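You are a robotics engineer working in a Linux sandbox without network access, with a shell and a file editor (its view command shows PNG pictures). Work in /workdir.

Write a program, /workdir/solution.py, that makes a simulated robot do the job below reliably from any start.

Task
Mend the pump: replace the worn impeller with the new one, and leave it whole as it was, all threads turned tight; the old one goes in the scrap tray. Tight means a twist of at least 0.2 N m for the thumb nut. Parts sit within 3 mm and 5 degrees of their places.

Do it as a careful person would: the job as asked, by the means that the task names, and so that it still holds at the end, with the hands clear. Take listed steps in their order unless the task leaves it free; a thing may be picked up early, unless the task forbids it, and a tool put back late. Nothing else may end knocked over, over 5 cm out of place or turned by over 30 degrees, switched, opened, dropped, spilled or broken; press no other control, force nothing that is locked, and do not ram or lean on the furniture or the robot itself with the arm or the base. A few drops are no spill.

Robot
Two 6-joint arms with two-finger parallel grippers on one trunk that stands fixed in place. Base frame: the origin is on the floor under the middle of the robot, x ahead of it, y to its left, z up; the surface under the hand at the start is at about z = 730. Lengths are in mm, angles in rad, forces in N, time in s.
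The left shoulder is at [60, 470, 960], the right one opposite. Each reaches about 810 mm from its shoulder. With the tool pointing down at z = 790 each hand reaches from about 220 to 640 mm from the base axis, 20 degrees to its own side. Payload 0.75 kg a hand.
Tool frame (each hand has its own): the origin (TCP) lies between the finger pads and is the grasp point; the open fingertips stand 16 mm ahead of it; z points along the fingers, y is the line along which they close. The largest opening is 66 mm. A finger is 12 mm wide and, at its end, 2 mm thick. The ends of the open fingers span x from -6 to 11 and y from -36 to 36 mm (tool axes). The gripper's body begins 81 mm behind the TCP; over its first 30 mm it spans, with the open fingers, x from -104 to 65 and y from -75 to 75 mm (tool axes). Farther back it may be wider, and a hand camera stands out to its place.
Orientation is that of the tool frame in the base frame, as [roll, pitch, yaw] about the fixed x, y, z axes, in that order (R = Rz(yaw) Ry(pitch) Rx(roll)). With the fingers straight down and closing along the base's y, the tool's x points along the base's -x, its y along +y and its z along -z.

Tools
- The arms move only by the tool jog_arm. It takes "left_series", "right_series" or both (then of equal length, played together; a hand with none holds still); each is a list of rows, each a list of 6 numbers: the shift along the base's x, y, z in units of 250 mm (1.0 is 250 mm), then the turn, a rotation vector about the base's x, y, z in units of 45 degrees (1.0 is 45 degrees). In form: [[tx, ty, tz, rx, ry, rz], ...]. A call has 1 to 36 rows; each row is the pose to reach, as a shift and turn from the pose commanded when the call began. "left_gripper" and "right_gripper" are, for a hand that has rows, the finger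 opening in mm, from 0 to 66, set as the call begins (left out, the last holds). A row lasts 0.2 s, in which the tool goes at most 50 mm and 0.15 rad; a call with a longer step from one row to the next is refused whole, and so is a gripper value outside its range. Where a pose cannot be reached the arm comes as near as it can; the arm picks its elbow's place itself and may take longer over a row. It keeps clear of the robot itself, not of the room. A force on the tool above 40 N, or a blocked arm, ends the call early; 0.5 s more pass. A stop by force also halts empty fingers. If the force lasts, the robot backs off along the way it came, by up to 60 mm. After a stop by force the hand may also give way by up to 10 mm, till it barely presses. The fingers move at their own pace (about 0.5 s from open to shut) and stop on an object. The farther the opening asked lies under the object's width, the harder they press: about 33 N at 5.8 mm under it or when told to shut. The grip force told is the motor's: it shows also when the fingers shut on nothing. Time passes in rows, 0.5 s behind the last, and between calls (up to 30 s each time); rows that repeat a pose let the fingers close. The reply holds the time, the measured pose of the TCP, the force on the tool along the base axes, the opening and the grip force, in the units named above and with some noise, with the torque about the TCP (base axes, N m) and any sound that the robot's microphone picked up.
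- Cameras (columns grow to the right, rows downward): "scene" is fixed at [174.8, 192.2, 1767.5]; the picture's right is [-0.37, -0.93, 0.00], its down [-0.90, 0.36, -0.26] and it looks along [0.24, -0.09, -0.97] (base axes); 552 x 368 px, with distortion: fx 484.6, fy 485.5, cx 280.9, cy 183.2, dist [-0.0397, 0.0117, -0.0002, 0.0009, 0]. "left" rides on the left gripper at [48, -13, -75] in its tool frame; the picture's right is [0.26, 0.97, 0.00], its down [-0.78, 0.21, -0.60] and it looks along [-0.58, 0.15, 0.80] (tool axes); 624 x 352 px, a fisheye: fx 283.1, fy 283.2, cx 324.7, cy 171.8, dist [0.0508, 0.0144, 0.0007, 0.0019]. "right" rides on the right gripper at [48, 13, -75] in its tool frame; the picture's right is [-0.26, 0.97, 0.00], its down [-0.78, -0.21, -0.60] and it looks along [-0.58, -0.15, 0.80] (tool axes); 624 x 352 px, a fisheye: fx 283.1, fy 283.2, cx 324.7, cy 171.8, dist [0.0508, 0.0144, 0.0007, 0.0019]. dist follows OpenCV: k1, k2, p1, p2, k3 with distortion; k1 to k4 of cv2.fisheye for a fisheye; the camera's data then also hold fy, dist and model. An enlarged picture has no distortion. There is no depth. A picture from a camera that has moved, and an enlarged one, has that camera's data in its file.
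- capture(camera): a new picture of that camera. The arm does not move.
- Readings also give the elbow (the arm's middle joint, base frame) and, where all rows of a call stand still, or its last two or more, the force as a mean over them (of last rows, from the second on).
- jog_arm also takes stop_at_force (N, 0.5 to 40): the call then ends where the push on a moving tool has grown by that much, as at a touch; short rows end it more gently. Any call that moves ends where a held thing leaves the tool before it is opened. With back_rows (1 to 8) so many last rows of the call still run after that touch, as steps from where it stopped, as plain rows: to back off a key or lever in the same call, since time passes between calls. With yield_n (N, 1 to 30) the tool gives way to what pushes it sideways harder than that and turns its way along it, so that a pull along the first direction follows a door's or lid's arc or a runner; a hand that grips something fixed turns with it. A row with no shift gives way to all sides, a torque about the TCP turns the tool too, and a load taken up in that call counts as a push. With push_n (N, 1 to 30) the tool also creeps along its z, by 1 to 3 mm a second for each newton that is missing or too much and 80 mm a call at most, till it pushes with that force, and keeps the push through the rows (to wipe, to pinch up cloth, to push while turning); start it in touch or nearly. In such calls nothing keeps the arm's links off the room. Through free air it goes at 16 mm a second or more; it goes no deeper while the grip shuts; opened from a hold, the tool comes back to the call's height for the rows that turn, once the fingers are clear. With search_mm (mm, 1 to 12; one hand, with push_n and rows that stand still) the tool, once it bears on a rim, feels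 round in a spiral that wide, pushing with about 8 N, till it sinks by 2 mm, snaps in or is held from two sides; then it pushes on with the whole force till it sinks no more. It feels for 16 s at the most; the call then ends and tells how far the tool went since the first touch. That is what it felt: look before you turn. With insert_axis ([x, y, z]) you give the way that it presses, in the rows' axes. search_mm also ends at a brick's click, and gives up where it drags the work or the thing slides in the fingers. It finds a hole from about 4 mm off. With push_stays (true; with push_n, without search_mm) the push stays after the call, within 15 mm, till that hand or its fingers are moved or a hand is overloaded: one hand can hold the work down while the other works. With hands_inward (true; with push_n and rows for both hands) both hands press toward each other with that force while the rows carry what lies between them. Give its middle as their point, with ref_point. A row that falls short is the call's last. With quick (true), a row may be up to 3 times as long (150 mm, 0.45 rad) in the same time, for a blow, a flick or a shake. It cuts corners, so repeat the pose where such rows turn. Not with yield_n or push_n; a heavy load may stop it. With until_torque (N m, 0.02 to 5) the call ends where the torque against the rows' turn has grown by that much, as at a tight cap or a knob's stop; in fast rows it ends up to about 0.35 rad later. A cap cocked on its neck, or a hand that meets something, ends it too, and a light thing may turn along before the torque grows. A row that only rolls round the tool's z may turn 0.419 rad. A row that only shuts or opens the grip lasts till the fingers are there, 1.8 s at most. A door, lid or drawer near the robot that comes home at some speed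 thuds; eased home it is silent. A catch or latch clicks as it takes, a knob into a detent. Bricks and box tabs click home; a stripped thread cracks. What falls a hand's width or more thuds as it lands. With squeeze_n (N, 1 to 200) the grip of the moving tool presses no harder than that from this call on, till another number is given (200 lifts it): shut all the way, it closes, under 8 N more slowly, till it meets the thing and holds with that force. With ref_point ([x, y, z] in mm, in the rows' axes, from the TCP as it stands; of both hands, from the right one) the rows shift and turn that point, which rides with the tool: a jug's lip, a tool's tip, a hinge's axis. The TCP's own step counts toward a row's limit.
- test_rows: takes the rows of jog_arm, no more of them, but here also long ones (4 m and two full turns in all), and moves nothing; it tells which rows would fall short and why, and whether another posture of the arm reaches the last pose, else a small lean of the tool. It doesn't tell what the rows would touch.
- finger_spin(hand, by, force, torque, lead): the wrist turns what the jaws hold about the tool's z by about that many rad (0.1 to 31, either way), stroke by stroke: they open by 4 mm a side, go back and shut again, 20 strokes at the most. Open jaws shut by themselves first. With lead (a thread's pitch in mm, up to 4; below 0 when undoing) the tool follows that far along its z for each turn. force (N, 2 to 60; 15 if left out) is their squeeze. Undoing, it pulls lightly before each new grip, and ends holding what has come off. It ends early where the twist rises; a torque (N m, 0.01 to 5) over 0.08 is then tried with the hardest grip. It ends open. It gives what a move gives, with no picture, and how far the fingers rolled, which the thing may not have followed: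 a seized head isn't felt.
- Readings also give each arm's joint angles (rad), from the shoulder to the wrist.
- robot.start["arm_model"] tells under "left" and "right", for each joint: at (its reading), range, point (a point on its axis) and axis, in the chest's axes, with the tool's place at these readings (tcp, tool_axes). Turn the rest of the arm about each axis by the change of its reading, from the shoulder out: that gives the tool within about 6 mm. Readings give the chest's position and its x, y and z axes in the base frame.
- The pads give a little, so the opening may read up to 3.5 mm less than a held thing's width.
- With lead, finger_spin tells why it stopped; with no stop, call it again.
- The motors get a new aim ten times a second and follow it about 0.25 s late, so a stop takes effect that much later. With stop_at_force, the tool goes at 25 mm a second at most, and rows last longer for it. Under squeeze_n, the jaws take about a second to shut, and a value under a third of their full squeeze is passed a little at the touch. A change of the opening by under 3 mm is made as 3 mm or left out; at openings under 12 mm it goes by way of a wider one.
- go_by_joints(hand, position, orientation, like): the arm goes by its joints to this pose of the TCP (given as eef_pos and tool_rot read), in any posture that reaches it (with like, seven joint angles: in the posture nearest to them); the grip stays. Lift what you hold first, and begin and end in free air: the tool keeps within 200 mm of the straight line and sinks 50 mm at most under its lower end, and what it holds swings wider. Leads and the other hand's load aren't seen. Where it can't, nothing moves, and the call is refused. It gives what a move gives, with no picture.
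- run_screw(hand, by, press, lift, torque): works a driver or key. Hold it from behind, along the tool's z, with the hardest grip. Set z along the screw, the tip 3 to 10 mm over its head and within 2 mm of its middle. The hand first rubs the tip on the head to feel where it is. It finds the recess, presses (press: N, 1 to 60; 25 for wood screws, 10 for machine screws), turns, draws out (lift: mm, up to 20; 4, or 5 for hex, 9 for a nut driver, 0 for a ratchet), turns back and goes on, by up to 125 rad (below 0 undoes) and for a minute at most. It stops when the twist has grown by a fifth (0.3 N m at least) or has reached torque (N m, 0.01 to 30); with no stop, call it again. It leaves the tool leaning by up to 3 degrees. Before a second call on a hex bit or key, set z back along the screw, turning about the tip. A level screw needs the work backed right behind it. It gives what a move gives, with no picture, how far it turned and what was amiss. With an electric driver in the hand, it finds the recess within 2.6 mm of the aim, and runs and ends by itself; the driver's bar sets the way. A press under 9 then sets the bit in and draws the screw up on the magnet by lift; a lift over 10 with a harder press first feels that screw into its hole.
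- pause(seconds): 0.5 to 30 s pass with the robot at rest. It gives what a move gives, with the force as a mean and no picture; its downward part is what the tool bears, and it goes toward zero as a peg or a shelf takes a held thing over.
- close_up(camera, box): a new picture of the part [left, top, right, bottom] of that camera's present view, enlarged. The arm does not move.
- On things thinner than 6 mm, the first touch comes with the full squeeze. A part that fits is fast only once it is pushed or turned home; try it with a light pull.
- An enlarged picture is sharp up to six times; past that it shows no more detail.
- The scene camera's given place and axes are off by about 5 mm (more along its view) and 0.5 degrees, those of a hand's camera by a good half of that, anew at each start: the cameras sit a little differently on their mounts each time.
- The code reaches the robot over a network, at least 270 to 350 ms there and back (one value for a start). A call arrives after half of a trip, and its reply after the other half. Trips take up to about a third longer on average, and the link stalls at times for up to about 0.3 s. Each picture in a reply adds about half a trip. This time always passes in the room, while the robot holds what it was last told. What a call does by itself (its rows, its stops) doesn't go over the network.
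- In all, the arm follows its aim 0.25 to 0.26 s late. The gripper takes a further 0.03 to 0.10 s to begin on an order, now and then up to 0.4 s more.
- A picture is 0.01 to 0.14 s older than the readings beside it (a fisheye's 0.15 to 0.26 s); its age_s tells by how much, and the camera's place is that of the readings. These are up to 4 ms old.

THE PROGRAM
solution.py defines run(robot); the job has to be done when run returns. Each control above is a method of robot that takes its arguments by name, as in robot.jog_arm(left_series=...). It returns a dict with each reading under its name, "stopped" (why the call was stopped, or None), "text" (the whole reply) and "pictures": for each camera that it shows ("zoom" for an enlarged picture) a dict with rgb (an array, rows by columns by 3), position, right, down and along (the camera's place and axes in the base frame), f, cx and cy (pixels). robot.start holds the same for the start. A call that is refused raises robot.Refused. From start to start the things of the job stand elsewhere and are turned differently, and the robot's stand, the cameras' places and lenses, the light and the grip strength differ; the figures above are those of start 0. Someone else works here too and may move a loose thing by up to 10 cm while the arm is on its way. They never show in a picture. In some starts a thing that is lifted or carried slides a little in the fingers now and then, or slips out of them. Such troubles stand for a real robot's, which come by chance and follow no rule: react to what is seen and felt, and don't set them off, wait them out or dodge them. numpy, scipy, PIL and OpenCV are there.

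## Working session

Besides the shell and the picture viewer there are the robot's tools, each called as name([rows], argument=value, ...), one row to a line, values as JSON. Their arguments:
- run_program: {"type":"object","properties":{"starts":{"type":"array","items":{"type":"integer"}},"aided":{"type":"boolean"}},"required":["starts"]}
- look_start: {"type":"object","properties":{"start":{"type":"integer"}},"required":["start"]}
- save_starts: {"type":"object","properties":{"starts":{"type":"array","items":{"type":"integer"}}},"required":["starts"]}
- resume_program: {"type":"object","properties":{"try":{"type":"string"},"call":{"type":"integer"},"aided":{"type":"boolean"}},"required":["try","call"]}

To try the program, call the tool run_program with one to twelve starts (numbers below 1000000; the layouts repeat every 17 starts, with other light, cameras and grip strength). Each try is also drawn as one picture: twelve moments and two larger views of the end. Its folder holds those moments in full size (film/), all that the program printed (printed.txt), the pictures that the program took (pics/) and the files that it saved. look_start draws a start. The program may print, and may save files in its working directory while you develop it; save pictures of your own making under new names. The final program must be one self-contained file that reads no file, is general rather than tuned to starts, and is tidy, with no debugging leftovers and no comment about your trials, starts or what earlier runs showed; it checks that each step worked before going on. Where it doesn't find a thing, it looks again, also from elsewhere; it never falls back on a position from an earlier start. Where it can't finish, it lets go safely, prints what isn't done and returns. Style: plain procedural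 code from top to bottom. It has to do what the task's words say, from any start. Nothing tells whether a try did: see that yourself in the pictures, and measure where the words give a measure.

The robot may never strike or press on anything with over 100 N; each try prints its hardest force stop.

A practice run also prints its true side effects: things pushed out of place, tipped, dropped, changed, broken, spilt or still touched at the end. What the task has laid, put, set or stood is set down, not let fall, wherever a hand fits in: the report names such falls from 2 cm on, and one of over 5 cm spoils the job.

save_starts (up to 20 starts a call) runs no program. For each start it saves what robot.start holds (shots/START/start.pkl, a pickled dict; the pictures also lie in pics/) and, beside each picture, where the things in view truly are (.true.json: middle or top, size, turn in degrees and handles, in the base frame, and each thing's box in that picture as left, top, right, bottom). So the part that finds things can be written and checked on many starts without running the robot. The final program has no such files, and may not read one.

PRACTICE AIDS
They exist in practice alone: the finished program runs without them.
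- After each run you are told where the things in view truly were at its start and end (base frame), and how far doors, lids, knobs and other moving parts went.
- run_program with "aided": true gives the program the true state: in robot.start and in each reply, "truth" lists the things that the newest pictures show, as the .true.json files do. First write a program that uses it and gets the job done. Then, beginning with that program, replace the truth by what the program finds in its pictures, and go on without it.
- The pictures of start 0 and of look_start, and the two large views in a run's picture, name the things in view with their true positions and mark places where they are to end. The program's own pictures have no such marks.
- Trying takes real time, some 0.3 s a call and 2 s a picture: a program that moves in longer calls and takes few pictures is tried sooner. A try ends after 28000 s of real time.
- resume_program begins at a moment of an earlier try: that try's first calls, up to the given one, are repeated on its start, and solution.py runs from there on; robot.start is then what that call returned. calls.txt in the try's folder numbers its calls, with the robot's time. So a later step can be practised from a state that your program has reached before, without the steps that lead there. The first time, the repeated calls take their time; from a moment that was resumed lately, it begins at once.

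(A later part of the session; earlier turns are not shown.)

```bash
cd /workdir && cat src/p5*.py src/p6*.py
```

```text
# ---------------------------------------------------------------- arms

JOINTS = [0, 1, 3, 4, 5, 6]
WRIST_TO_TCP = 200.0
EASY_REACH, EASY_LADEN_REACH = 590.0, 566.0
FULL_REACH, FULL_LADEN_REACH = 598.0, 580.0


def read_pose(reply, side):
    roll, pitch, yaw = reply[side + "_tool_rot"]
    return make_pose(reply[side + "_eef_pos"], rotation([0, 0, yaw]) @ rotation([0, pitch, 0]) @ rotation([roll, 0, 0]))


def make_arm(robot, side):
    """An arm's model and state. offsets, shift and mount are what calibration finds."""
    model, sign = robot.start["arm_model"][side], 1 if side == "left" else -1
    chest = np.array(robot.start["chest position"])
    left, _, right = np.linalg.svd(np.array(model["tool_axes"]).T)
    tool, camera = read_pose(robot.start, side), given_pose(robot.start["pictures"][side])
    mount = make_pose([48.2, -12.7 * sign, -74.6], tool[:3, :3].T @ camera[:3, :3])
    arm = Record(robot=robot, side=side, sign=sign, zero=np.array(model["at"])[JOINTS],
                 points=np.array(model["point"])[JOINTS] + chest, axes=unit(np.array(model["axis"])[JOINTS]),
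                 home=make_pose(model["tcp"] + chest, left @ right), given_mount=mount, mount=mount,
                 camera_shift=camera[:3, 3] - (tool @ mount)[:3, 3], offsets=np.zeros(6), shift=np.zeros(3),
                 trim=np.zeros(6), lens=robot.start["pictures"][side], calibrated=False, held=None, grasp=None,
                 heard="")
    take_readings(arm, robot.start)
    arm.aim = arm.joints
    return arm


def forward(arm, joints):
    """The tool's pose at these joint angles, and its change with each of them."""
    pose, axes, points = np.eye(4), [], []
    for axis, point, angle in zip(arm.axes, arm.points, joints - arm.zero):
        axes.append(pose[:3, :3] @ axis)
        points.append(carried(pose, point))
        turn = rotation(axis * angle)
        pose = pose @ make_pose(point - turn @ point, turn)
    pose = pose @ arm.home
    return pose, np.c_[np.cross(axes, pose[:3, 3] - points), axes].T


def backward(arm, pose, joints):
    """The joint angles near the given ones that bring the tool nearest to the pose."""
    weights = np.array([1, 1, 1, 200, 200, 200])
    for _ in range(40):
        reached, slopes = forward(arm, joints)
        slopes = slopes * weights[:, None]
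        step = np.linalg.solve(slopes.T @ slopes + np.eye(6), slopes.T @ (difference(pose, reached) * weights))
        joints = joints + step * min(1.0, 0.3 / (np.abs(step).max() + 1e-12))
        if np.abs(step).max() < 1e-5:
            break
    return joints


def tool_pose(arm, joints=None):
    """Where the tool truly is at these joint readings, or at the present ones."""
    return make_pose(arm.shift) @ forward(arm, (arm.joints if joints is None else joints) + arm.offsets)[0]


def bearing(arm, position):
    away = position - arm.points[1] - arm.shift
    return np.arctan2(away[1], away[0])


def joints_for(arm, pose, near=None):
    """The joint readings at which the tool truly has the pose."""
    if near is None:
        outward = bearing(arm, pose[:3, 3])
        roll = wrapped(np.arctan2(-pose[1, 0], -pose[0, 0]) - outward)
        near = np.array([-arm.sign * outward, 0.4, 1.2, 0, 1.5, arm.sign * roll])
    return backward(arm, make_pose(-arm.shift) @ pose, near + arm.offsets) - arm.offsets


def hand_pose(position, heading, lean=0.0):
    """The tool pointing down, with the camera looking along heading and the fingers leant that way."""
    return make_pose(position, rotation(heading * UP) @ rotation([0, -lean, 0]) @ np.diag([-1.0, 1, -1]))


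def needed_lean(arm, pose, reach):
    """How far the tool has to lean outward about its TCP for the wrist to be within reach."""
    for lean in np.arange(0, 0.7, 0.005):
        if length(carried(leant(arm, pose, lean), -WRIST_TO_TCP * UP) - arm.shift - arm.points[1]) <= reach:
            break
    return lean


def leant(arm, pose, lean):
    outward = bearing(arm, pose[:3, 3])
    return nudged(pose, lean * np.array([0, 0, 0, np.sin(outward), -np.cos(outward), 0]))


def take_readings(arm, reply):
    side = arm.side
    arm.joints = backward(arm, read_pose(reply, side), np.array(reply[side + "_joint angles"])[JOINTS])
    arm.force, arm.torque = np.array(reply[side + "_ft_force"]), np.array(reply[side + "_torque"])
    arm.width, arm.squeeze = reply[side + "_grip_width"], reply[side + "_grip_force"]
    arm.heard += reply.get("heard") or ""
    if arm.held:
        arm.held.pose = tool_pose(arm) @ arm.grasp


def holds(arm, part):
    return abs(arm.width + 1.0 - part.width) < 3 and arm.squeeze > 10


def is_laden(arm):
    return arm.held is not None and arm.held.heavy


def lead(arm, joints, way=0.0):
    """How far the aim has to lie from the joints to bear their sag and to move them the given way."""
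    reach = length((forward(arm, joints)[0][:3, 3] - arm.points[1])[:2])
    sag = np.array([0, -0.051 * reach, -6.5, 0, 0, 0]) + is_laden(arm) * np.array([0, -0.009 * reach, -2, 0, 0, 0])
    friction = np.array([2.3, 8 + 0.027 * reach, 5.5, 2.3, 4.5, 2.5])
    return arm.trim + (sag + way * friction) / 1000


def anchor(arm):
    """Sets the robot's aim to a known pose, at which the arm stays where it is."""
    arm.aim = arm.joints + lead(arm, arm.joints)
    pose = forward(arm, arm.aim)[0]
    angles = [np.arctan2(pose[2, 1], pose[2, 2]), -np.arcsin(pose[2, 0]), np.arctan2(pose[1, 0], pose[0, 0])]
    try:
        take_readings(arm, arm.robot.go_by_joints(hand=arm.side, position=pose[:3, 3].tolist(),
                                                  orientation=[float(angle) for angle in angles]))
    except arm.robot.Refused:
        arm.aim = arm.joints


def send(arm, changes, aim, opening=None, **options):
    """One call whose rows are these changes of pose, and which ends at the aim. Tells if a torque stopped it."""
    options[arm.side + "_series"] = (np.array(changes) / ([250] * 3 + [np.pi / 4] * 3)).tolist()
    if opening is not None:
        options[arm.side + "_gripper"] = float(np.clip(opening, 0, 66))
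    reply = arm.robot.jog_arm(**options)
    take_readings(arm, reply)
    arm.aim = aim
    stop = reply["stopped"] or ("out of reach" if "out of reach" in reply["text"] else "")
    if stop:
        anchor(arm)
    if arm.held and not holds(arm, arm.held):
        raise RuntimeError("the %s slipped out of the fingers" % arm.held.name)
    if stop and "torque grew" not in stop:
        raise RuntimeError("the %s arm fell short: %s" % (arm.side, stop))
    return bool(stop)


def play(arm, aims, opening=None):
    start, changes, turn = forward(arm, arm.aim)[0], [], np.zeros(3)
    for aim in aims:
        change = difference(forward(arm, aim)[0], start)
        turn = min((change[3:], change[3:] - 2 * np.pi * unit(change[3:])), key=lambda way: length(way - turn))
        changes.append(np.r_[change[:3], turn])
    send(arm, changes, aims[-1], opening)


def follow(arm, path, opening=None):
    """Moves through joint readings, leading each joint by its sag and friction. Tells which way each last went.

    The shoulder of an outstretched arm has little strength to spare, so it is raised only slowly.
    """
    aims, passed, way = [], arm.joints, np.zeros(6)
    for joints in path:
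        moving = np.abs(joints - passed) > 0.0004
        way, passed = np.where(moving, np.sign(joints - passed), way), np.where(moving, joints, passed)
        aims.append(joints + lead(arm, joints, way))
    aims += [aims[-1], passed + lead(arm, passed)]
    rows = [arm.aim]
    for aim in aims:
        step = difference(forward(arm, aim)[0], forward(arm, rows[-1])[0])
        strain = (rows[-1][1] - aim[1]) / 0.02 if aim[2] < 1.0 else 0
        count = int(max(length(step[:3]) / 48, length(step[3:]) / 0.145, strain))
        rows += list(np.linspace(rows[-1], aim, count + 2)[1:])
    for first in range(1, len(rows), 30):
        play(arm, rows[first:first + 30], opening)
    return way


def straight_path(arm, goal, step):
    """Joint readings that take the tool along a straight line to the goal, easing off at the end."""
    start, end = tool_pose(arm)[:3, 3], joints_for(arm, goal)
    turned = np.abs(end - arm.joints)
    rows = max(length(goal[:3, 3] - start) / step, (turned[0] + turned[3] + turned[5]) / 0.13, turned.max() / 0.1)
    rows = int(np.ceil(rows + 1e-6))
    shares = np.arange(1, rows + 1) / rows
    if rows > 1 and step > 10:
        shares = np.r_[0.4 / rows, shares[:-1], 1 - 0.3 / rows, 1]
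    path = []
    for share in shares:
        joints = arm.joints + share * (end - arm.joints)
        pose = make_pose(start + share * (goal[:3, 3] - start), tool_pose(arm, joints)[:3, :3])
        path.append(joints_for(arm, pose, joints))
    return path


def move(arm, goal, step=35.0, opening=None, free=True):
    """Moves the tool straight to the goal by step mm a row. In free air what it misses by trims the aim."""
    lean = needed_lean(arm, goal, FULL_LADEN_REACH if is_laden(arm) else FULL_REACH)
    path = straight_path(arm, leant(arm, goal, lean), step)
    way = follow(arm, path, opening)
    if free:
        arm.trim += 0.2 * np.abs(way) * np.clip(path[-1] - arm.joints, -0.01, 0.01)


def settle(arm, goal, tolerance=0.6):
    """Brings the tool exactly to a goal close by, sparing the shoulder, whose friction is the largest."""
    weights, costs = np.array([1, 1, 0.6, 60, 60, 60]), np.diag([5.0, 200, 20, 5, 5, 5])
    for _ in range(4):
        miss = difference(goal, tool_pose(arm))
        if length(miss[:2]) < tolerance and abs(miss[2]) < 2 * tolerance and length(miss[3:]) < 0.012:
            return
        slopes = forward(arm, arm.joints + arm.offsets)[1] * weights[:, None]
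        step = np.linalg.solve(slopes.T @ slopes + costs ** 2, slopes.T @ (miss * weights))
        if abs(step[1]) < 0.0015:
            slopes[:, 1] = 0
            step = np.linalg.solve(slopes.T @ slopes + costs ** 2, slopes.T @ (miss * weights))
        target = arm.joints + step
        way = follow(arm, [target])
        arm.trim += 0.2 * np.abs(way) * np.clip(target - arm.joints, -0.004, 0.004)


def set_fingers(arm, opening, rows=3):
    send(arm, np.zeros((rows, 6)), arm.aim, opening)


def roll(arm, end, opening=None, step=0.41, **options):
    """Sets the fingers, waits for them, and turns the last joint alone to the angle end, by step a row."""
    angle = end - arm.aim[5]
    axis = forward(arm, arm.aim)[1][3:, 5]
    shares = np.r_[np.zeros(0 if opening is None else 3), np.linspace(0, 1, int(abs(angle) / step) + 2)[1:]]
    return send(arm, np.outer(shares, np.r_[0, 0, 0, angle * axis]), np.r_[arm.aim[:5], end], opening, **options)


# ---------------------------------------------------------------- looking and calibrating

FREE = (40, 40, 40, 0.2, 0.2, 0.2)
STANDING = (20, 20, 0.7, 0.002, 0.002, 0.1)
HALF_HIDDEN = (2, 2, 0.7, 0.002, 0.002, 0.02)
FROM_AFAR = (20, 20, 5, 0.005, 0.005, 0.2)
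TIPPED = (20, 20, 8, 0.3, 0.3, 0.2)
IN_HAND = (1.5, 1.5, 1.5, 0.01, 0.01, 0.03)
SLID = (5, 5, 5, 0.12, 0.12, 0.1)
TRAVEL_HEIGHT = BOARD_TOP + 182


def hand_view(arm, picture):
    """The view of a picture of the arm's camera; its given place also tells the joints' newest readings."""
    tool = make_pose(-arm.camera_shift) @ given_pose(picture) @ inverse(arm.given_mount)
    arm.joints = backward(arm, tool, arm.joints)
    fingers = make_fingers(arm.width)
    fingers.pose = tool_pose(arm)
    if arm.held:
        arm.held.pose = fingers.pose @ arm.grasp
    return make_view(picture, fingers.pose @ arm.mount, [fingers])


def look(arm):
    return hand_view(arm, arm.robot.capture(camera=arm.side)["pictures"][arm.side])


def enlarge(robot, camera, view, thing):
    """An enlarged picture of the thing and of what is round it."""
    middle = carried(thing.pose, thing.face * UP)
    limits = np.array(view.image.shape[1::-1])
    half = view.focal[0] * (1.3 * thing.radius + 28) / length(middle - view.pose[:3, 3])
    size = int(np.clip(2 * half, 70, limits.min()))
    corner = np.clip(project(view, middle) - size / 2, 0, limits - size).astype(int).tolist()
    return robot.close_up(camera=camera, box=corner + [edge + size for edge in corner])["pictures"]["zoom"]


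def look_closely(arm, thing):
    if thing.radius > 30:
        return look(arm)
    lens = make_view(arm.lens, tool_pose(arm) @ arm.mount)
    return hand_view(arm, enlarge(arm.robot, arm.side, lens, thing))


def scene_view(picture):
    return make_view(picture, given_pose(picture))


def best_fit(view, bench, thing, poses, spread, enough=0.7):
    """The best of the fits that begin at these poses."""
    best = Record(pose=thing.pose, share=0.0, count=0, expected=0)
    for pose in poses:
        result = fit(view, altered(thing, pose=pose), [bench.ground, *others(bench, thing)], spread)
        if result.share > best.share:
            best = result
        if best.share > enough:
            break
    return best


def is_found(thing, result):
    enough = 0.75 if thing.shiny else 0.4 if thing.name == "pump" else 0.5
    return result.share > enough and result.count > 25


def identify(view, bench, thing, spread):
    """Fits a thing that stands about at its pose or, if it is a part, one that lies tipped there."""
    turns = (0, 0.13, -0.13, np.pi / 2) if thing.headings > 1 and spread is FROM_AFAR else (0,)
    poses = [thing.pose @ upright([0, 0, 0], turn) for turn in turns]
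    result = best_fit(view, bench, thing, poses, TIPPED if tilt_of(thing.pose) > 0.01 else spread)
    if thing.seat is not None and result.share < (0.85 if thing.shiny else 0.62):
        poses = [nudged(thing.pose, [0, 0, 0, *tilt, 0]) for tilt in [(0, 0), *circle(0.25, 4)]]
        tipped = best_fit(view, bench, thing, poses, TIPPED)
        if tipped.share > result.share + 0.12:
            return tipped
    return result


def note_pose(bench, thing, pose):
    """Notes where the thing is. If it is nearly upright it stands, at the nearer of its two like headings."""
    if tilt_of(pose) < 0.06:
        last = 0.0 if thing.pose is None else heading_of(thing.pose)
        pose = upright(pose[:3, 3], last + wrapped(2 * (heading_of(pose) - last)) / 2)
    if thing.name == "pump":
        put_pump(bench, pose)
    else:
        thing.pose = pose


def sight(arm, bench, thing):
    """Fits the thing, or the pump if it sits on that, where it is thought to be. Tells whether it is there."""
    thing = assembly(bench) if thing.seated or thing is bench.pump else thing
    result = identify(look_closely(arm, thing), bench, thing, HALF_HIDDEN if arm.held else STANDING)
    if arm.held and result.count < 70:
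        return result.expected < 40 or result.share > 0.3
    if is_found(thing, result):
        note_pose(bench, thing, result.pose)
    return is_found(thing, result)


def spot(bench, thing, view, closer_view, centre, radius):
    """Looks in the view for the thing's like within radius of centre, and makes sure in a closer view."""
    on_ground = centre[2] == BOARD_TOP
    known = [other for other in others(bench, thing) if on_ground and other is not bench.tray]
    headings = np.arange(thing.headings) * np.pi / thing.headings
    trial = altered(thing, pose=upright(centre))
    for pose in look_alikes(altered(view, hiding=view.hiding + known), trial, bench.ground, radius, headings)[:3]:
        level = ground_level(bench, thing, pose[:3, 3]) if on_ground else centre[2]
        ray = pose[:3, 3] - view.pose[:3, 3]
        trial.pose = nudged(pose, [*ray * (level - centre[2]) / ray[2], 0, 0, 0])
        result = identify(closer_view(trial), bench, trial, FROM_AFAR)
        if is_found(thing, result):
            note_pose(bench, thing, raised(result.pose, on_ground * (level - result.pose[2, 3])))
            return True
    return False


def spot_from_afar(bench, thing):
    view = scene_view(bench.robot.capture(camera="scene")["pictures"]["scene"])
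    return spot(bench, thing, view, lambda trial: scene_view(enlarge(bench.robot, "scene", view, trial)),
                np.array([430, 50, BOARD_TOP]), 420)


def spot_from_hand(arm, bench, thing, place, turn):
    """Looks for the thing round the place, from above and from the side given by turn."""
    heading = bearing(arm, np.r_[place, 0]) + turn
    lift(arm)
    move(arm, hand_pose([*(place - circle(60, 1, heading)[0]), TRAVEL_HEIGHT + 40], heading),
         opening=None if arm.held else 66)
    levels = [BOARD_TOP]
    if thing.seat is not None and bench.pump.pose is not None and length(place - bench.pump.pose[:2, 3]) < 200:
        levels += [BOARD_TOP + thing.seat[2, 3], BOARD_TOP + thing.entry]
    view = look(arm)
    return any(spot(bench, thing, view, lambda trial: look_closely(arm, trial), np.r_[place, level], 150)
               for level in levels)


def search(bench, thing):
    """Looks for a thing round its last place, then with the scene camera, then with each hand all over the table."""
    thing = assembly(bench) if thing.seated or thing is bench.pump else thing
    if thing.pose is not None:
        if any(spot_from_hand(bench.arm, bench, thing, thing.pose[:2, 3], turn) for turn in (0, 1.0, -1.0)):
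            return
    rest(bench.arm)
    if spot_from_afar(bench, thing):
        return
    swing_arms(bench, 1.0)
    found = spot_from_afar(bench, thing)
    swing_arms(bench, -1.0)
    if found:
        return
    for arm in (bench.left, bench.right):
        found = any(spot_from_hand(arm, bench, thing, np.array([x, arm.sign * y]), 0)
                    for x, y in [(380, 470), (520, 420), (520, 230), (360, 230), (380, 60)])
        rest(arm)
        if found:
            return
    raise RuntimeError("the %s is not to be found" % thing.name)


def lift(arm):
    """Takes the hand straight up to where it clears everything."""
    here = tool_pose(arm)
    if here[2, 3] < TRAVEL_HEIGHT - 8:
        move(arm, raised(here, TRAVEL_HEIGHT - here[2, 3]), 25)


def rest(arm):
    """Takes the hand up and aside, out of the way of the other arm and of the scene camera."""
    pose = hand_pose(arm.points[1] + [270, arm.sign * 130, 50], arm.sign * 0.45)
    if length(difference(pose, tool_pose(arm))) > 30:
        lift(arm)
        move(arm, pose, 45)


def swing_arms(bench, angle):
    """Turns both resting arms outward about their first joints."""
    for arm in (bench.left, bench.right):
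        follow(arm, np.linspace(arm.joints, arm.joints - [angle, 0, 0, 0, 0, 0], 12)[1:])


def solve_calibration(arm, bench, sightings, mount, mount_spread):
    """Finds the joints' offsets, the arm's shift and the camera's mount that explain the sightings of the pump."""
    spread = np.r_[np.full(6, 0.05), np.full(3, 15.0), mount_spread]

    def misses(guess):
        arm.offsets, arm.shift, arm.mount = guess[:6], guess[6:9], nudged(mount, guess[9:])
        rows = [guess / spread]
        for joints, seen, covariance in sightings:
            noise = np.linalg.cholesky(covariance + np.diag([0.2] * 3 + [0.0015] * 3) ** 2)
            miss = difference(tool_pose(arm, joints) @ arm.mount @ seen, bench.pump.pose)
            rows.append(np.linalg.solve(noise, miss))
        return np.concatenate(rows)

    misses(least_squares(misses, np.zeros(15), x_scale=spread, loss="soft_l1", f_scale=2.0).x)


def sight_pump(view, bench):
    """Fits the pump to a view whose direction may still be off by several degrees."""
    whole, eye = assembly(bench), view.pose[:3, 3]
    result = best_fit(view, bench, whole, [whole.pose], FREE)
    if result.share > 0.7:
        return result
    poses = [whole.pose]
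    for pose in look_alikes(view, whole, bench.ground, 60, heading_of(whole.pose) + np.array([0, 0.08, -0.08]))[:4]:
        expected, seen = (unit(place[:3, 3] + whole.face * UP - eye) for place in (whole.pose, pose))
        swing = make_pose(eye, rotation(np.cross(expected, seen))) @ make_pose(-eye)
        poses += [swing @ make_pose(whole.pose[:3, 3], pose[:3, :3]), pose]
    return best_fit(view, bench, whole, poses, FREE)


def stations(arm, bench):
    """Hand poses from which the camera sees the pump in several different ways."""
    centre = bench.pump.pose[:3, 3]
    outward = bearing(arm, centre)
    beyond = length((centre - arm.points[1])[:2]) - 600
    poses = []
    for back, height, turn, lean in [(90, 250, 0, 0.1), (40, 200, 1.3, 0), (40, 200, -1.3, 0), (140, 190, 0, 0.4),
                                     (50, 190, 0.5, 0), (60, 220, -0.5, 0), (100, 230, 0.8, 0.2)]:
        if beyond > 0:
            back, turn, lean = back + beyond, 0.4 * turn, lean + 0.1 + beyond / 500
        pose = hand_pose(centre + [*circle(-back, 1, outward)[0], height], outward + turn)
        poses.append(leant(arm, pose, lean))
    return poses


def calibrate(arm, bench):
    """Looks at the pump from several poses, and at the fingers, to learn where the hand truly is."""
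    sightings, brightest = [], 0
    for pose in stations(arm, bench):
        move(arm, pose, opening=66)
        view = look(arm)
        brightest = np.maximum(brightest, view.image)
        result = sight_pump(view, bench)
        if result.share > 0.55 and result.count > 100:
            sightings.append((arm.joints, inverse(view.pose) @ result.pose, result.covariance))
            solve_calibration(arm, bench, sightings, arm.given_mount, [2.5] * 3 + [0.005] * 3)
        if len(sightings) == 4:
            break
    view.image, view.pose = brightest, arm.given_mount
    fingers = max((fit(view, Record(pose=make_pose(depth * UP)), [], [4] * 3 + [0.005] * 3, 20, finger_edges)
                   for depth in (0, -3, 3, -6, 6)), key=lambda result: result.share)
    if len(sightings) < 2 or fingers.share < 0.75:
        bench.missing = bench.pump
        raise RuntimeError("the %s hand's camera could not be calibrated" % arm.side)
    solve_calibration(arm, bench, sightings, inverse(fingers.pose) @ arm.given_mount, [0.25] * 3 + [0.003] * 3)
    arm.calibrated = True


def take_over(bench, arm):
    """Gets the other arm out of the way, and this one ready."""
    rest(bench.right if arm is bench.left else bench.left)
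    bench.arm = arm
    if not arm.calibrated:
        calibrate(arm, bench)
```

```bash
cd /workdir && cat src/p7*.py src/p8*.py
```

```text
# ---------------------------------------------------------------- taking and putting

PINCH_AHEAD = 11.0
HOVER = 42.0
HAND_BODY = [box((-104, 65), (-75, 75), (-300, -81)), box((25, 78), (-38, 38), (-300, -62))]
HANDOVER = (-130, -100)
ENOUGH_ROOM = 5.0


def pinch_pose(point, heading, lean):
    """The tool's pose at which the ends of the fingers are on either side of the point."""
    return hand_pose(point, heading, lean) @ make_pose(-PINCH_AHEAD * UP)


def lean_for(arm, pose, heavy=False):
    """The lean with which the hand works easily on a part at the pose."""
    hand = hand_pose(pose[:3, 3] + 38 * UP, 0)
    return max(needed_lean(arm, hand, EASY_REACH), heavy * min(needed_lean(arm, hand, EASY_LADEN_REACH), 0.45))


def better_arm(bench, thing):
    return min((bench.left, bench.right), key=lambda arm: lean_for(arm, thing.pose))


def obstacles(bench, part):
    """Points on all the other things, and on the slope of the leaflet that stands behind the board."""
    leaflet = [(165 + 0.35 * z, y, z) for y in range(-260, 261, 40) for z in range(0, 261, 20)]
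    return np.vstack([carried(bench.pump.pose, leaflet), *map(top_points, others(bench, part))])


def clearance(pose, part, points):
    """How far the hand at this pose, opened for the part, stays from the points."""
    local = carried(inverse(pose), points)
    return min((local @ solid.planes[:, :3].T + solid.planes[:, 3]).max(1).min()
               for solid in HAND_BODY + make_fingers(part.width + 14).solids)


def grip_pose(arm, bench, part, pose, lean):
    """How to hold the part when it has this pose: square to it, within reach and with room for the hand."""
    point = carried(pose, (part.pinch + 6 * abs(lean)) * UP)
    outward = bearing(arm, point)
    if part.seated:
        return pinch_pose(point, outward, lean)
    points = obstacles(bench, part)
    reach, wish = EASY_LADEN_REACH if part.heavy else EASY_REACH, 0.0
    if part.headings > 1:
        wish = bearing(arm, bench.pump.pose[:3, 3]) + heading_of(pose) - heading_of(bench.pump.pose) - outward
        wish = wrapped(2 * wish) / 2

    def merit(turn):
        grip = pinch_pose(point, outward + turn, lean)
        return (min(clearance(grip, part, points), 15) - 3 * abs(turn - wish)
                - 200 * needed_lean(arm, grip, reach + 3) - 100 * abs(grip[:3, 1] @ pose[:3, 2]))

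    return pinch_pose(point, outward + max([wish, *np.arange(-2.2, 2.21, 0.2)], key=merit), lean)


def room_to_grip(arm, bench, part, lean):
    """The room that the hand has when it grips the part with this lean, as far as it matters."""
    if part.seated:
        return ENOUGH_ROOM
    return min(clearance(grip_pose(arm, bench, part, part.pose, lean), part, obstacles(bench, part)), ENOUGH_ROOM)


def travel(arm, bench, goal, opening=None):
    """Moves up, over and down to the goal, high enough to clear the pump where the way leads near it."""
    here = tool_pose(arm)
    line = np.linspace(here[:2, 3], goal[:2, 3], 20)
    if length(line[-1] - line[0]) > 12:
        height = max(here[2, 3], goal[2, 3], BOARD_TOP + 72)
        if length(line - bench.pump.pose[:2, 3]).min() < 215:
            height = max(height, TRAVEL_HEIGHT)
        if height > here[2, 3] + 8:
            move(arm, raised(here, height - here[2, 3]), 25)
        if height > goal[2, 3] + 8:
            move(arm, raised(goal, height - goal[2, 3]), opening=opening)
    move(arm, goal, opening=opening)


def confirm(arm, bench, thing):
    if not sight(arm, bench, thing):
        bench.missing = thing
        raise RuntimeError("the %s is not where it was" % thing.name)


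def approach(arm, bench, thing, goal_of, height):
    """Brings the hand to height over a goal that goes with the thing, and gives that goal as seen from there."""
    for _ in range(4):
        goal = goal_of()
        travel(arm, bench, raised(goal, height), None if arm.held else 66)
        confirm(arm, bench, thing)
        goal, before = goal_of(), goal
        if length((goal - before)[:3, 3]) < 8:
            return goal
    raise RuntimeError("the %s could not be approached" % thing.name)


def check_grasp(arm, bench):
    """Measures how the held part lies between the fingers, where it may have slid."""
    part = arm.held
    view = look_closely(arm, part)
    result = best_fit(view, bench, part, [part.pose], IN_HAND)
    slid = best_fit(view, bench, part, [raised(part.pose, -drop) for drop in (0, 4, 8)], SLID, result.share - 0.03)
    turned = tilt_of(inverse(result.pose) @ slid.pose) > 0.04
    if slid.share > result.share + (-0.03 if turned else 0.1):
        result = slid
    if is_found(part, result):
        arm.grasp, part.pose = inverse(tool_pose(arm)) @ result.pose, result.pose


def release(arm, opening):
    """Opens the fingers and draws them up clear of the part."""
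    arm.held = None
    set_fingers(arm, opening)
    here = tool_pose(arm)
    move(arm, raised(here, 12), 6, free=False)
    move(arm, raised(here, HOVER), 20, 66)


def is_near_seat(bench, part):
    return length((part.pose - bench.pump.pose @ part.seat)[:3, 3]) < 8 and tilt_of(part.pose) < 0.06


def pick(arm, bench, part, destination):
    """Grips the part in a way that suits its destination too, and lifts it clear of what it is on."""
    def grip():
        lean = max(lean_for(arm, pose, part.heavy) for pose in (part.pose, destination))
        if room_to_grip(arm, bench, part, lean) < ENOUGH_ROOM:
            lean = max((lean, 0.2, -0.2, 0.4, -0.4), key=lambda lean: room_to_grip(arm, bench, part, lean))
        return grip_pose(arm, bench, part, part.pose, lean)

    goal = approach(arm, bench, part, grip, HOVER)
    opening = min(part.width + 13, 66)
    move(arm, raised(goal, 16), 20, opening)
    move(arm, goal, 6)
    if tool_pose(arm)[2, 3] > goal[2, 3] + 7:
        raise RuntimeError("something is in the way of the hand")
    settle(arm, goal)
    set_fingers(arm, 0)
    if not holds(arm, part):
        release(arm, opening)
        raise RuntimeError("the fingers missed the %s" % part.name)
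    here, on_seat, on_pump = tool_pose(arm), is_near_seat(bench, part), part.pose[2, 3] > BOARD_TOP + 50
    rise = 15 + on_pump * max(BOARD_TOP + part.entry - part.pose[2, 3], 0)
    arm.held, arm.grasp, part.seated = part, inverse(here) @ part.pose, False
    arm.grasp[1, 3] = 0
    move(arm, raised(here, rise), 5, free=False)
    if on_pump and tool_pose(arm)[2, 3] < here[2, 3] + 4:
        move(arm, here, 5, free=False)
        part.seated = on_seat
        release(arm, opening)
        raise RuntimeError("the %s did not come off" % part.name)


def set_down(arm, bench, position):
    """Lowers the held part till it rests at the position, lets it go and sees that it is there."""
    part = arm.held
    check_grasp(arm, bench)
    goal = putting_pose(arm, bench, position)
    move(arm, raised(goal, 27), 20)
    for height in (18, 9):
        move(arm, raised(goal, height), 4, free=False)
        if tool_pose(arm)[2, 3] > goal[2, 3] + height + 4.5:
            raise RuntimeError("something is in the way of the %s" % part.name)
    for depth in (2, 4, 6, 9, 12):
        move(arm, raised(goal, -depth), 4, free=False)
        if tool_pose(arm)[2, 3] > goal[2, 3] - depth + 1.5:
            break
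    part.pose = upright([*part.pose[:2, 3], position[2]], heading_of(part.pose))
    release(arm, min(part.width + 13, 66))
    confirm(arm, bench, part)


def putting_pose(arm, bench, position):
    """The tool's pose at which the held part stands at the position."""
    part = arm.held
    if part.headings > 1:
        return squared_pose(arm, upright(position, heading_of(bench.pump.pose)))
    hand = grip_pose(arm, bench, part, upright(position), np.arcsin(-arm.grasp[0, 2]))
    return upright(position, heading_of(hand @ arm.grasp)) @ inverse(arm.grasp)


def squared_pose(arm, pose):
    """The tool's pose at which the held part has this pose or its like, half a turn round, if that suits the wrist."""
    outward = circle(1, 1, bearing(arm, pose[:3, 3]))[0]
    return min((pose @ upright([0, 0, 0], turn) @ inverse(arm.grasp) for turn in (0, np.pi)),
               key=lambda tool: tool[:2, 0] @ outward)


def free_spot(bench, part, wish, arms):
    """A place on the board, near the wished one in the pump's frame, that is clear and in reach of the arms."""
    grid = np.mgrid[-175 + part.radius:min(136 - part.radius, 76):5, -310:311:5].reshape(2, -1).T
    spots = np.c_[carried(bench.pump.pose, grid @ np.eye(2, 3))[:, :2], np.full(len(grid), BOARD_TOP)]
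    foot = top_points(altered(part, pose=upright([0, 0, 0], heading_of(bench.pump.pose))))
    foot = foot[ConvexHull(foot[:, :2]).vertices, :2]
    room = cKDTree(obstacles(bench, part)[:, :2]).query(spots[:, None, :2] + foot)[0].min(1)
    cost = length(grid - wish) + 20 * (np.maximum(30 - room, 0) + np.maximum(145 - length(grid * [1, 0.81]), 0))
    for other in others(bench, part):
        cost += 1000 * (length(spots - other.pose[:3, 3]) < other.radius)
    for arm in arms:
        cost += 10 * np.maximum(length((spots - arm.points[1] - arm.shift)[:, :2]) - EASY_REACH + 15, 0)
    return spots[cost.argmin()]


def park(arm, bench, part, wish, arms):
    """Takes the part and stands it on a free place of the board that these arms reach."""
    take_over(bench, arm)
    position = free_spot(bench, part, wish, arms)
    if not arm.held:
        pick(arm, bench, part, upright(position))
    travel(arm, bench, raised(putting_pose(arm, bench, position), 30))
    set_down(arm, bench, position)


def make_handy(arm, bench, part):
    """Sees that the part stands upright where this arm, with an empty hand, takes it easily."""
    holder = bench.arm if bench.arm.held else None
    if (holder or lean_for(arm, part.pose) > 0.05 or tilt_of(part.pose) > 0.06
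            or room_to_grip(arm, bench, part, 0) < ENOUGH_ROOM):
        helper = holder or (bench.left if part.seated else better_arm(bench, part))
        wish = HANDOVER if helper is not arm else carried(inverse(bench.pump.pose), part.pose[:3, 3])[:2]
        park(helper, bench, part, wish, [helper, arm])
    take_over(bench, arm)


# ---------------------------------------------------------------- fitting parts

def seating_pose(arm, bench):
    """The tool's pose at which the held part is on its seat."""
    part = arm.held
    seat = bench.pump.pose @ part.seat
    if part.headings > 1:
        return squared_pose(arm, seat)
    hand = hand_pose(seat[:3, 3], bearing(arm, seat[:3, 3]), np.arcsin(-arm.grasp[0, 2]))
    return upright(seat[:3, 3], heading_of(hand @ arm.grasp)) @ inverse(arm.grasp)


def feel_for_hole(arm, goal, radius):
    """Slides the held part, which bears on a rim, once round the goal and back to it, twisting it to and fro."""
    twists = 0.005 * radius * (arm.held.headings > 1) * np.sin(1.1 * np.arange(12))
    changes = np.c_[circle(radius, 12, 4 * radius), np.zeros((12, 3)), twists]
    follow(arm, [joints_for(arm, nudged(goal, change), arm.joints) for change in [*changes, changes[0], np.zeros(6)]])


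def work_down(arm, goal, slack, widest):
    """Lowers the held part to the goal; while it stays more than slack above that, feels round ever wider."""
    move(arm, goal, 2, free=False)
    radius = 1.0
    while tool_pose(arm)[2, 3] > goal[2, 3] + slack:
        if radius > widest:
            raise RuntimeError("the %s did not go on" % arm.held.name)
        feel_for_hole(arm, goal, radius)
        radius += 0.5


def insert(arm, bench):
    """Lowers the held part over its shaft or studs down to its seat."""
    part = arm.held
    depth = part.entry - part.seat[2, 3]
    approach(arm, bench, bench.pump, lambda: seating_pose(arm, bench), depth + 14)
    check_grasp(arm, bench)
    goal = seating_pose(arm, bench)
    move(arm, raised(goal, depth + 3), 3)
    settle(arm, raised(goal, depth + 3), 0.35)
    work_down(arm, raised(goal, depth - 5), 2.5, 4)
    goal = nudged(goal, difference(tool_pose(arm), goal) * [1, 1, 0, 0, 0, 1])
    for height in (*np.arange(depth - 14, 2, -10), -2.5):
        work_down(arm, raised(goal, height), 5.3, 2)
    return goal


def press_home(arm, goal):
    """Pushes the held part harder and harder till it is heard to snap in."""
    for depth in range(4, 19, 2):
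        if "snap" not in arm.heard:
            move(arm, raised(goal, -depth), 2, free=False)
    move(arm, goal, 3, free=False)
    if "snap" not in arm.heard:
        raise RuntimeError("the %s did not snap in" % arm.held.name)


def is_on_seat(arm, bench, part):
    """Looks whether the part is where it belongs on the pump."""
    confirm(arm, bench, part)
    result = best_fit(look_closely(arm, part), bench, part, [part.pose], (0.7, 0.7, 4, 0.02, 0.02, 0.02))
    return is_found(part, result) and length((result.pose - part.pose)[:3, 3]) < 2.5


# ---------------------------------------------------------------- thumb nuts

NUT_OPEN, NUT_LIGHT = 32, 22
SNUG_TWIST, TIGHT_TWIST = 0.08, 0.33
LONG_STROKE, SHORT_STROKE = 2.85, 0.8


def reach_nut(arm, bench, nut):
    """Puts the open fingers round the nut. Gives the pose at which they cover its rim when it is down."""
    def grip():
        point = carried(bench.pump.pose, [*nut.seat[:2, 3], NUT_TIGHT + 11.5])
        return pinch_pose(point, bearing(arm, point), lean_for(arm, make_pose(point - 16 * UP)))

    goal = approach(arm, bench, nut, grip, HOVER)
    move(arm, raised(goal, 22), 20, NUT_OPEN)
    centre(arm, raised(goal, 0.6 * (nut.seat[2, 3] - NUT_TIGHT)))
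    return goal


def centre(arm, goal):
    """Brings the hand exactly to the goal, and leaves it with an aim at which it stays while the wrist rolls."""
    move(arm, goal, 6)
    settle(arm, goal)
    arm.trim[2:] = 0
    anchor(arm)


def wind_up(arm, goal, start, turns):
    """Rolls the open fingers to a stroke's start, and keeps them at the rim of a nut that is so many turns up."""
    roll(arm, start, NUT_OPEN)
    here, wanted = tool_pose(arm), goal[:3, 3] + 0.6 * np.clip(turns, 0, NUT_FREE - NUT_TIGHT) * UP
    if length(here[:3, 3] - wanted) > 3.5:
        centre(arm, make_pose(wanted, here[:3, :3]))


def leave_nut(arm, bench, nut, goal, height):
    """Takes the fingers off the nut, whose foot is now at this height."""
    nut.seat[2, 3] = height
    put_pump(bench, bench.pump.pose)
    roll(arm, joints_for(arm, goal)[5], NUT_OPEN)
    move(arm, raised(goal, 22), 8, free=False)
    move(arm, raised(goal, HOVER), 20, 66)


def undo(arm, bench, nut):
    """Turns the nut back to the end of its thread, or a turn more. The last strokes are short, not to lever it off."""
    goal, turns = reach_nut(arm, bench, nut), nut.seat[2, 3] - NUT_TIGHT
    for stroke in [LONG_STROKE] * (0 if turns else 6) + [SHORT_STROKE] * 4:
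        wind_up(arm, goal, -stroke, turns)
        roll(arm, stroke, NUT_LIGHT if turns else 0)
        turns += stroke / np.pi
    leave_nut(arm, bench, nut, goal, NUT_FREE)


def pull_tight(arm, goal):
    """Turns the snug nut on in small steps with the hardest grip. Tells whether the twist was reached."""
    wind_up(arm, goal, 0.5, 0)
    set_fingers(arm, 0)
    twists = [0.0]
    for _ in range(16):
        roll(arm, arm.aim[5] - (0.06 if twists[-1] < TIGHT_TWIST else 0.01))
        twists.append(-arm.torque @ tool_pose(arm)[:3, 2])
        if min(twists[-2:]) > TIGHT_TWIST:
            return True
    return False


def tighten(arm, bench, nut):
    """Starts the nut on its thread with short strokes, runs it down with long ones, and pulls it tight."""
    goal, turns = reach_nut(arm, bench, nut), NUT_FREE - NUT_TIGHT
    for _ in range(4):
        wind_up(arm, goal, SHORT_STROKE, turns)
        roll(arm, -SHORT_STROKE, NUT_LIGHT, 0.18)
    for stroke in range(10):
        wind_up(arm, goal, LONG_STROKE, turns - 1 - stroke)
        set_fingers(arm, NUT_LIGHT)
        if arm.squeeze < 2.5:
            break
        if roll(arm, -LONG_STROKE, step=0.18, until_torque=SNUG_TWIST) and pull_tight(arm, goal):
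            leave_nut(arm, bench, nut, goal, NUT_TIGHT)
            return
    leave_nut(arm, bench, nut, goal, NUT_FREE)
    nut.seated = False
    raise RuntimeError("the %s did not take its thread" % nut.name)


# ---------------------------------------------------------------- the steps of the job

def survey(bench):
    """Finds the things of the job and calibrates the left arm, which does the fine work."""
    for arm in (bench.right, bench.left):
        anchor(arm)
        rest(arm)
    for thing in (bench.pump, bench.tray, bench.new):
        if thing.pose is None:
            search(bench, thing)
    take_over(bench, bench.left)


def take_off(bench, part, wish):
    """Takes a part off the pump and stands it on the board."""
    if bench.left.held or part.pose[2, 3] > BOARD_TOP + 20:
        park(bench.left, bench, part, wish, [bench.left])


def take_off_nut(bench, nut, wish):
    if not bench.left.held and is_near_seat(bench, nut):
        nut.seated = True
        undo(bench.left, bench, nut)
    take_off(bench, nut, wish)


def scrap(bench):
    """Lays the worn impeller in the middle of the tray."""
    tray, worn = bench.tray, bench.worn
    arm = better_arm(bench, tray)

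    def over_tray():
        return hand_pose(tray.pose[:3, 3], bearing(arm, tray.pose[:3, 3]))

    def in_tray(back=0.0):
        pose = putting_pose(arm, bench, carried(tray.pose, 4 * UP))
        return nudged(pose, [*back * pose[:2, 0], 0, 0, 0, 0])

    make_handy(arm, bench, worn)
    approach(arm, bench, tray, over_tray, 150)
    pick(arm, bench, worn, tray.pose)
    approach(arm, bench, tray, lambda: in_tray(20), 65)
    move(arm, raised(in_tray(), 50))
    set_down(arm, bench, carried(tray.pose, 4 * UP))
    approach(arm, bench, tray, over_tray, 130)
    place = carried(inverse(tray.pose), worn.pose[:3, 3])
    if length(place[:2]) > 25 or place[2] > 9 or tilt_of(worn.pose) > 0.06:
        raise RuntimeError("the worn impeller is not well in the tray")


def install(bench, part):
    """Takes a part from the board and puts it on its seat."""
    arm = bench.left

    def over_seat():
        seat = bench.pump.pose @ part.seat
        return pinch_pose(carried(seat, part.pinch * UP), bearing(arm, seat[:3, 3]), lean_for(arm, seat, part.heavy))

    if not part.seated:
        make_handy(arm, bench, part)
        if part.radius > 30:
            approach(arm, bench, bench.pump, over_seat, 65)
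        pick(arm, bench, part, bench.pump.pose @ part.seat)
        arm.heard = ""
        goal = insert(arm, bench)
        if part is bench.cap:
            press_home(arm, goal)
        part.seated = True
        release(arm, min(part.width + 9, 66))
        put_pump(bench, bench.pump.pose)
    else:
        travel(arm, bench, raised(over_seat(), HOVER), 66)
    if not is_on_seat(arm, bench, part):
        part.seated = False
        raise RuntimeError("the %s is not on its seat" % part.name)


def fasten(bench, nut):
    """Puts a thumb nut on its stud and turns it tight."""
    if not nut.seated:
        install(bench, nut)
    tighten(bench.left, bench, nut)
    if not is_on_seat(bench.left, bench, nut):
        raise RuntimeError("the %s is tight but not down" % nut.name)


def recover(bench):
    """Frees the hand after a mishap, and looks for what has fallen or was moved."""
    arm = bench.arm
    if arm.held and not holds(arm, arm.held):
        bench.missing, arm.held = arm.held, None
        bench.missing.pose = upright([*bench.missing.pose[:2, 3], BOARD_TOP], heading_of(bench.missing.pose))
    if not arm.held:
        set_fingers(arm, np.clip(arm.width + 8, NUT_OPEN, 66))
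    if tool_pose(arm)[2, 3] < TRAVEL_HEIGHT - 20:
        move(arm, raised(tool_pose(arm), 20), 5, free=False)
    lift(arm)
    missing, bench.missing = bench.missing, None
    if missing:
        search(bench, missing)


def attempt(bench, step, *arguments):
    """Does a step, and after a mishap does it again. Tells whether it got done."""
    for mishaps in range(8):
        try:
            if mishaps:
                recover(bench)
            step(bench, *arguments)
            return True
        except (RuntimeError, bench.robot.Refused) as trouble:
            print("Trouble: %s." % trouble)
    return False


def withdraw(bench):
    """Puts down what is still held and takes both hands away."""
    arm = bench.arm
    if arm.held:
        park(arm, bench, arm.held, HANDOVER, [arm])
    rest(arm)


def run(robot):
    bench = make_bench(robot)
    right_nut, left_nut = bench.nuts
    steps = [("find the pump, the tray and the new impeller", survey),
             ("take off the right thumb nut", take_off_nut, right_nut, (-70, 180)),
             ("take off the left thumb nut", take_off_nut, left_nut, (0, 180)),
             ("take off the strainer", take_off, bench.strainer, (-80, 305)),
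             ("take off the cover", take_off, bench.cover, (50, 305)),
             ("pull off the hub cap", take_off, bench.cap, (70, 180)),
             ("lay the worn impeller in the scrap tray", scrap),
             ("fit the new impeller", install, bench.new),
             ("press on the hub cap", install, bench.cap),
             ("fit the cover", install, bench.cover),
             ("fit the strainer", install, bench.strainer),
             ("tighten the right thumb nut", fasten, right_nut),
             ("tighten the left thumb nut", fasten, left_nut)]
    while steps and attempt(bench, *steps[0][1:]):
        steps.pop(0)
    bench.missing = None
    if not attempt(bench, withdraw):
        print("The hands could not be taken clear.")
    print("Not done: %s." % "; ".join(step[0] for step in steps) if steps else "The pump is mended.")
```

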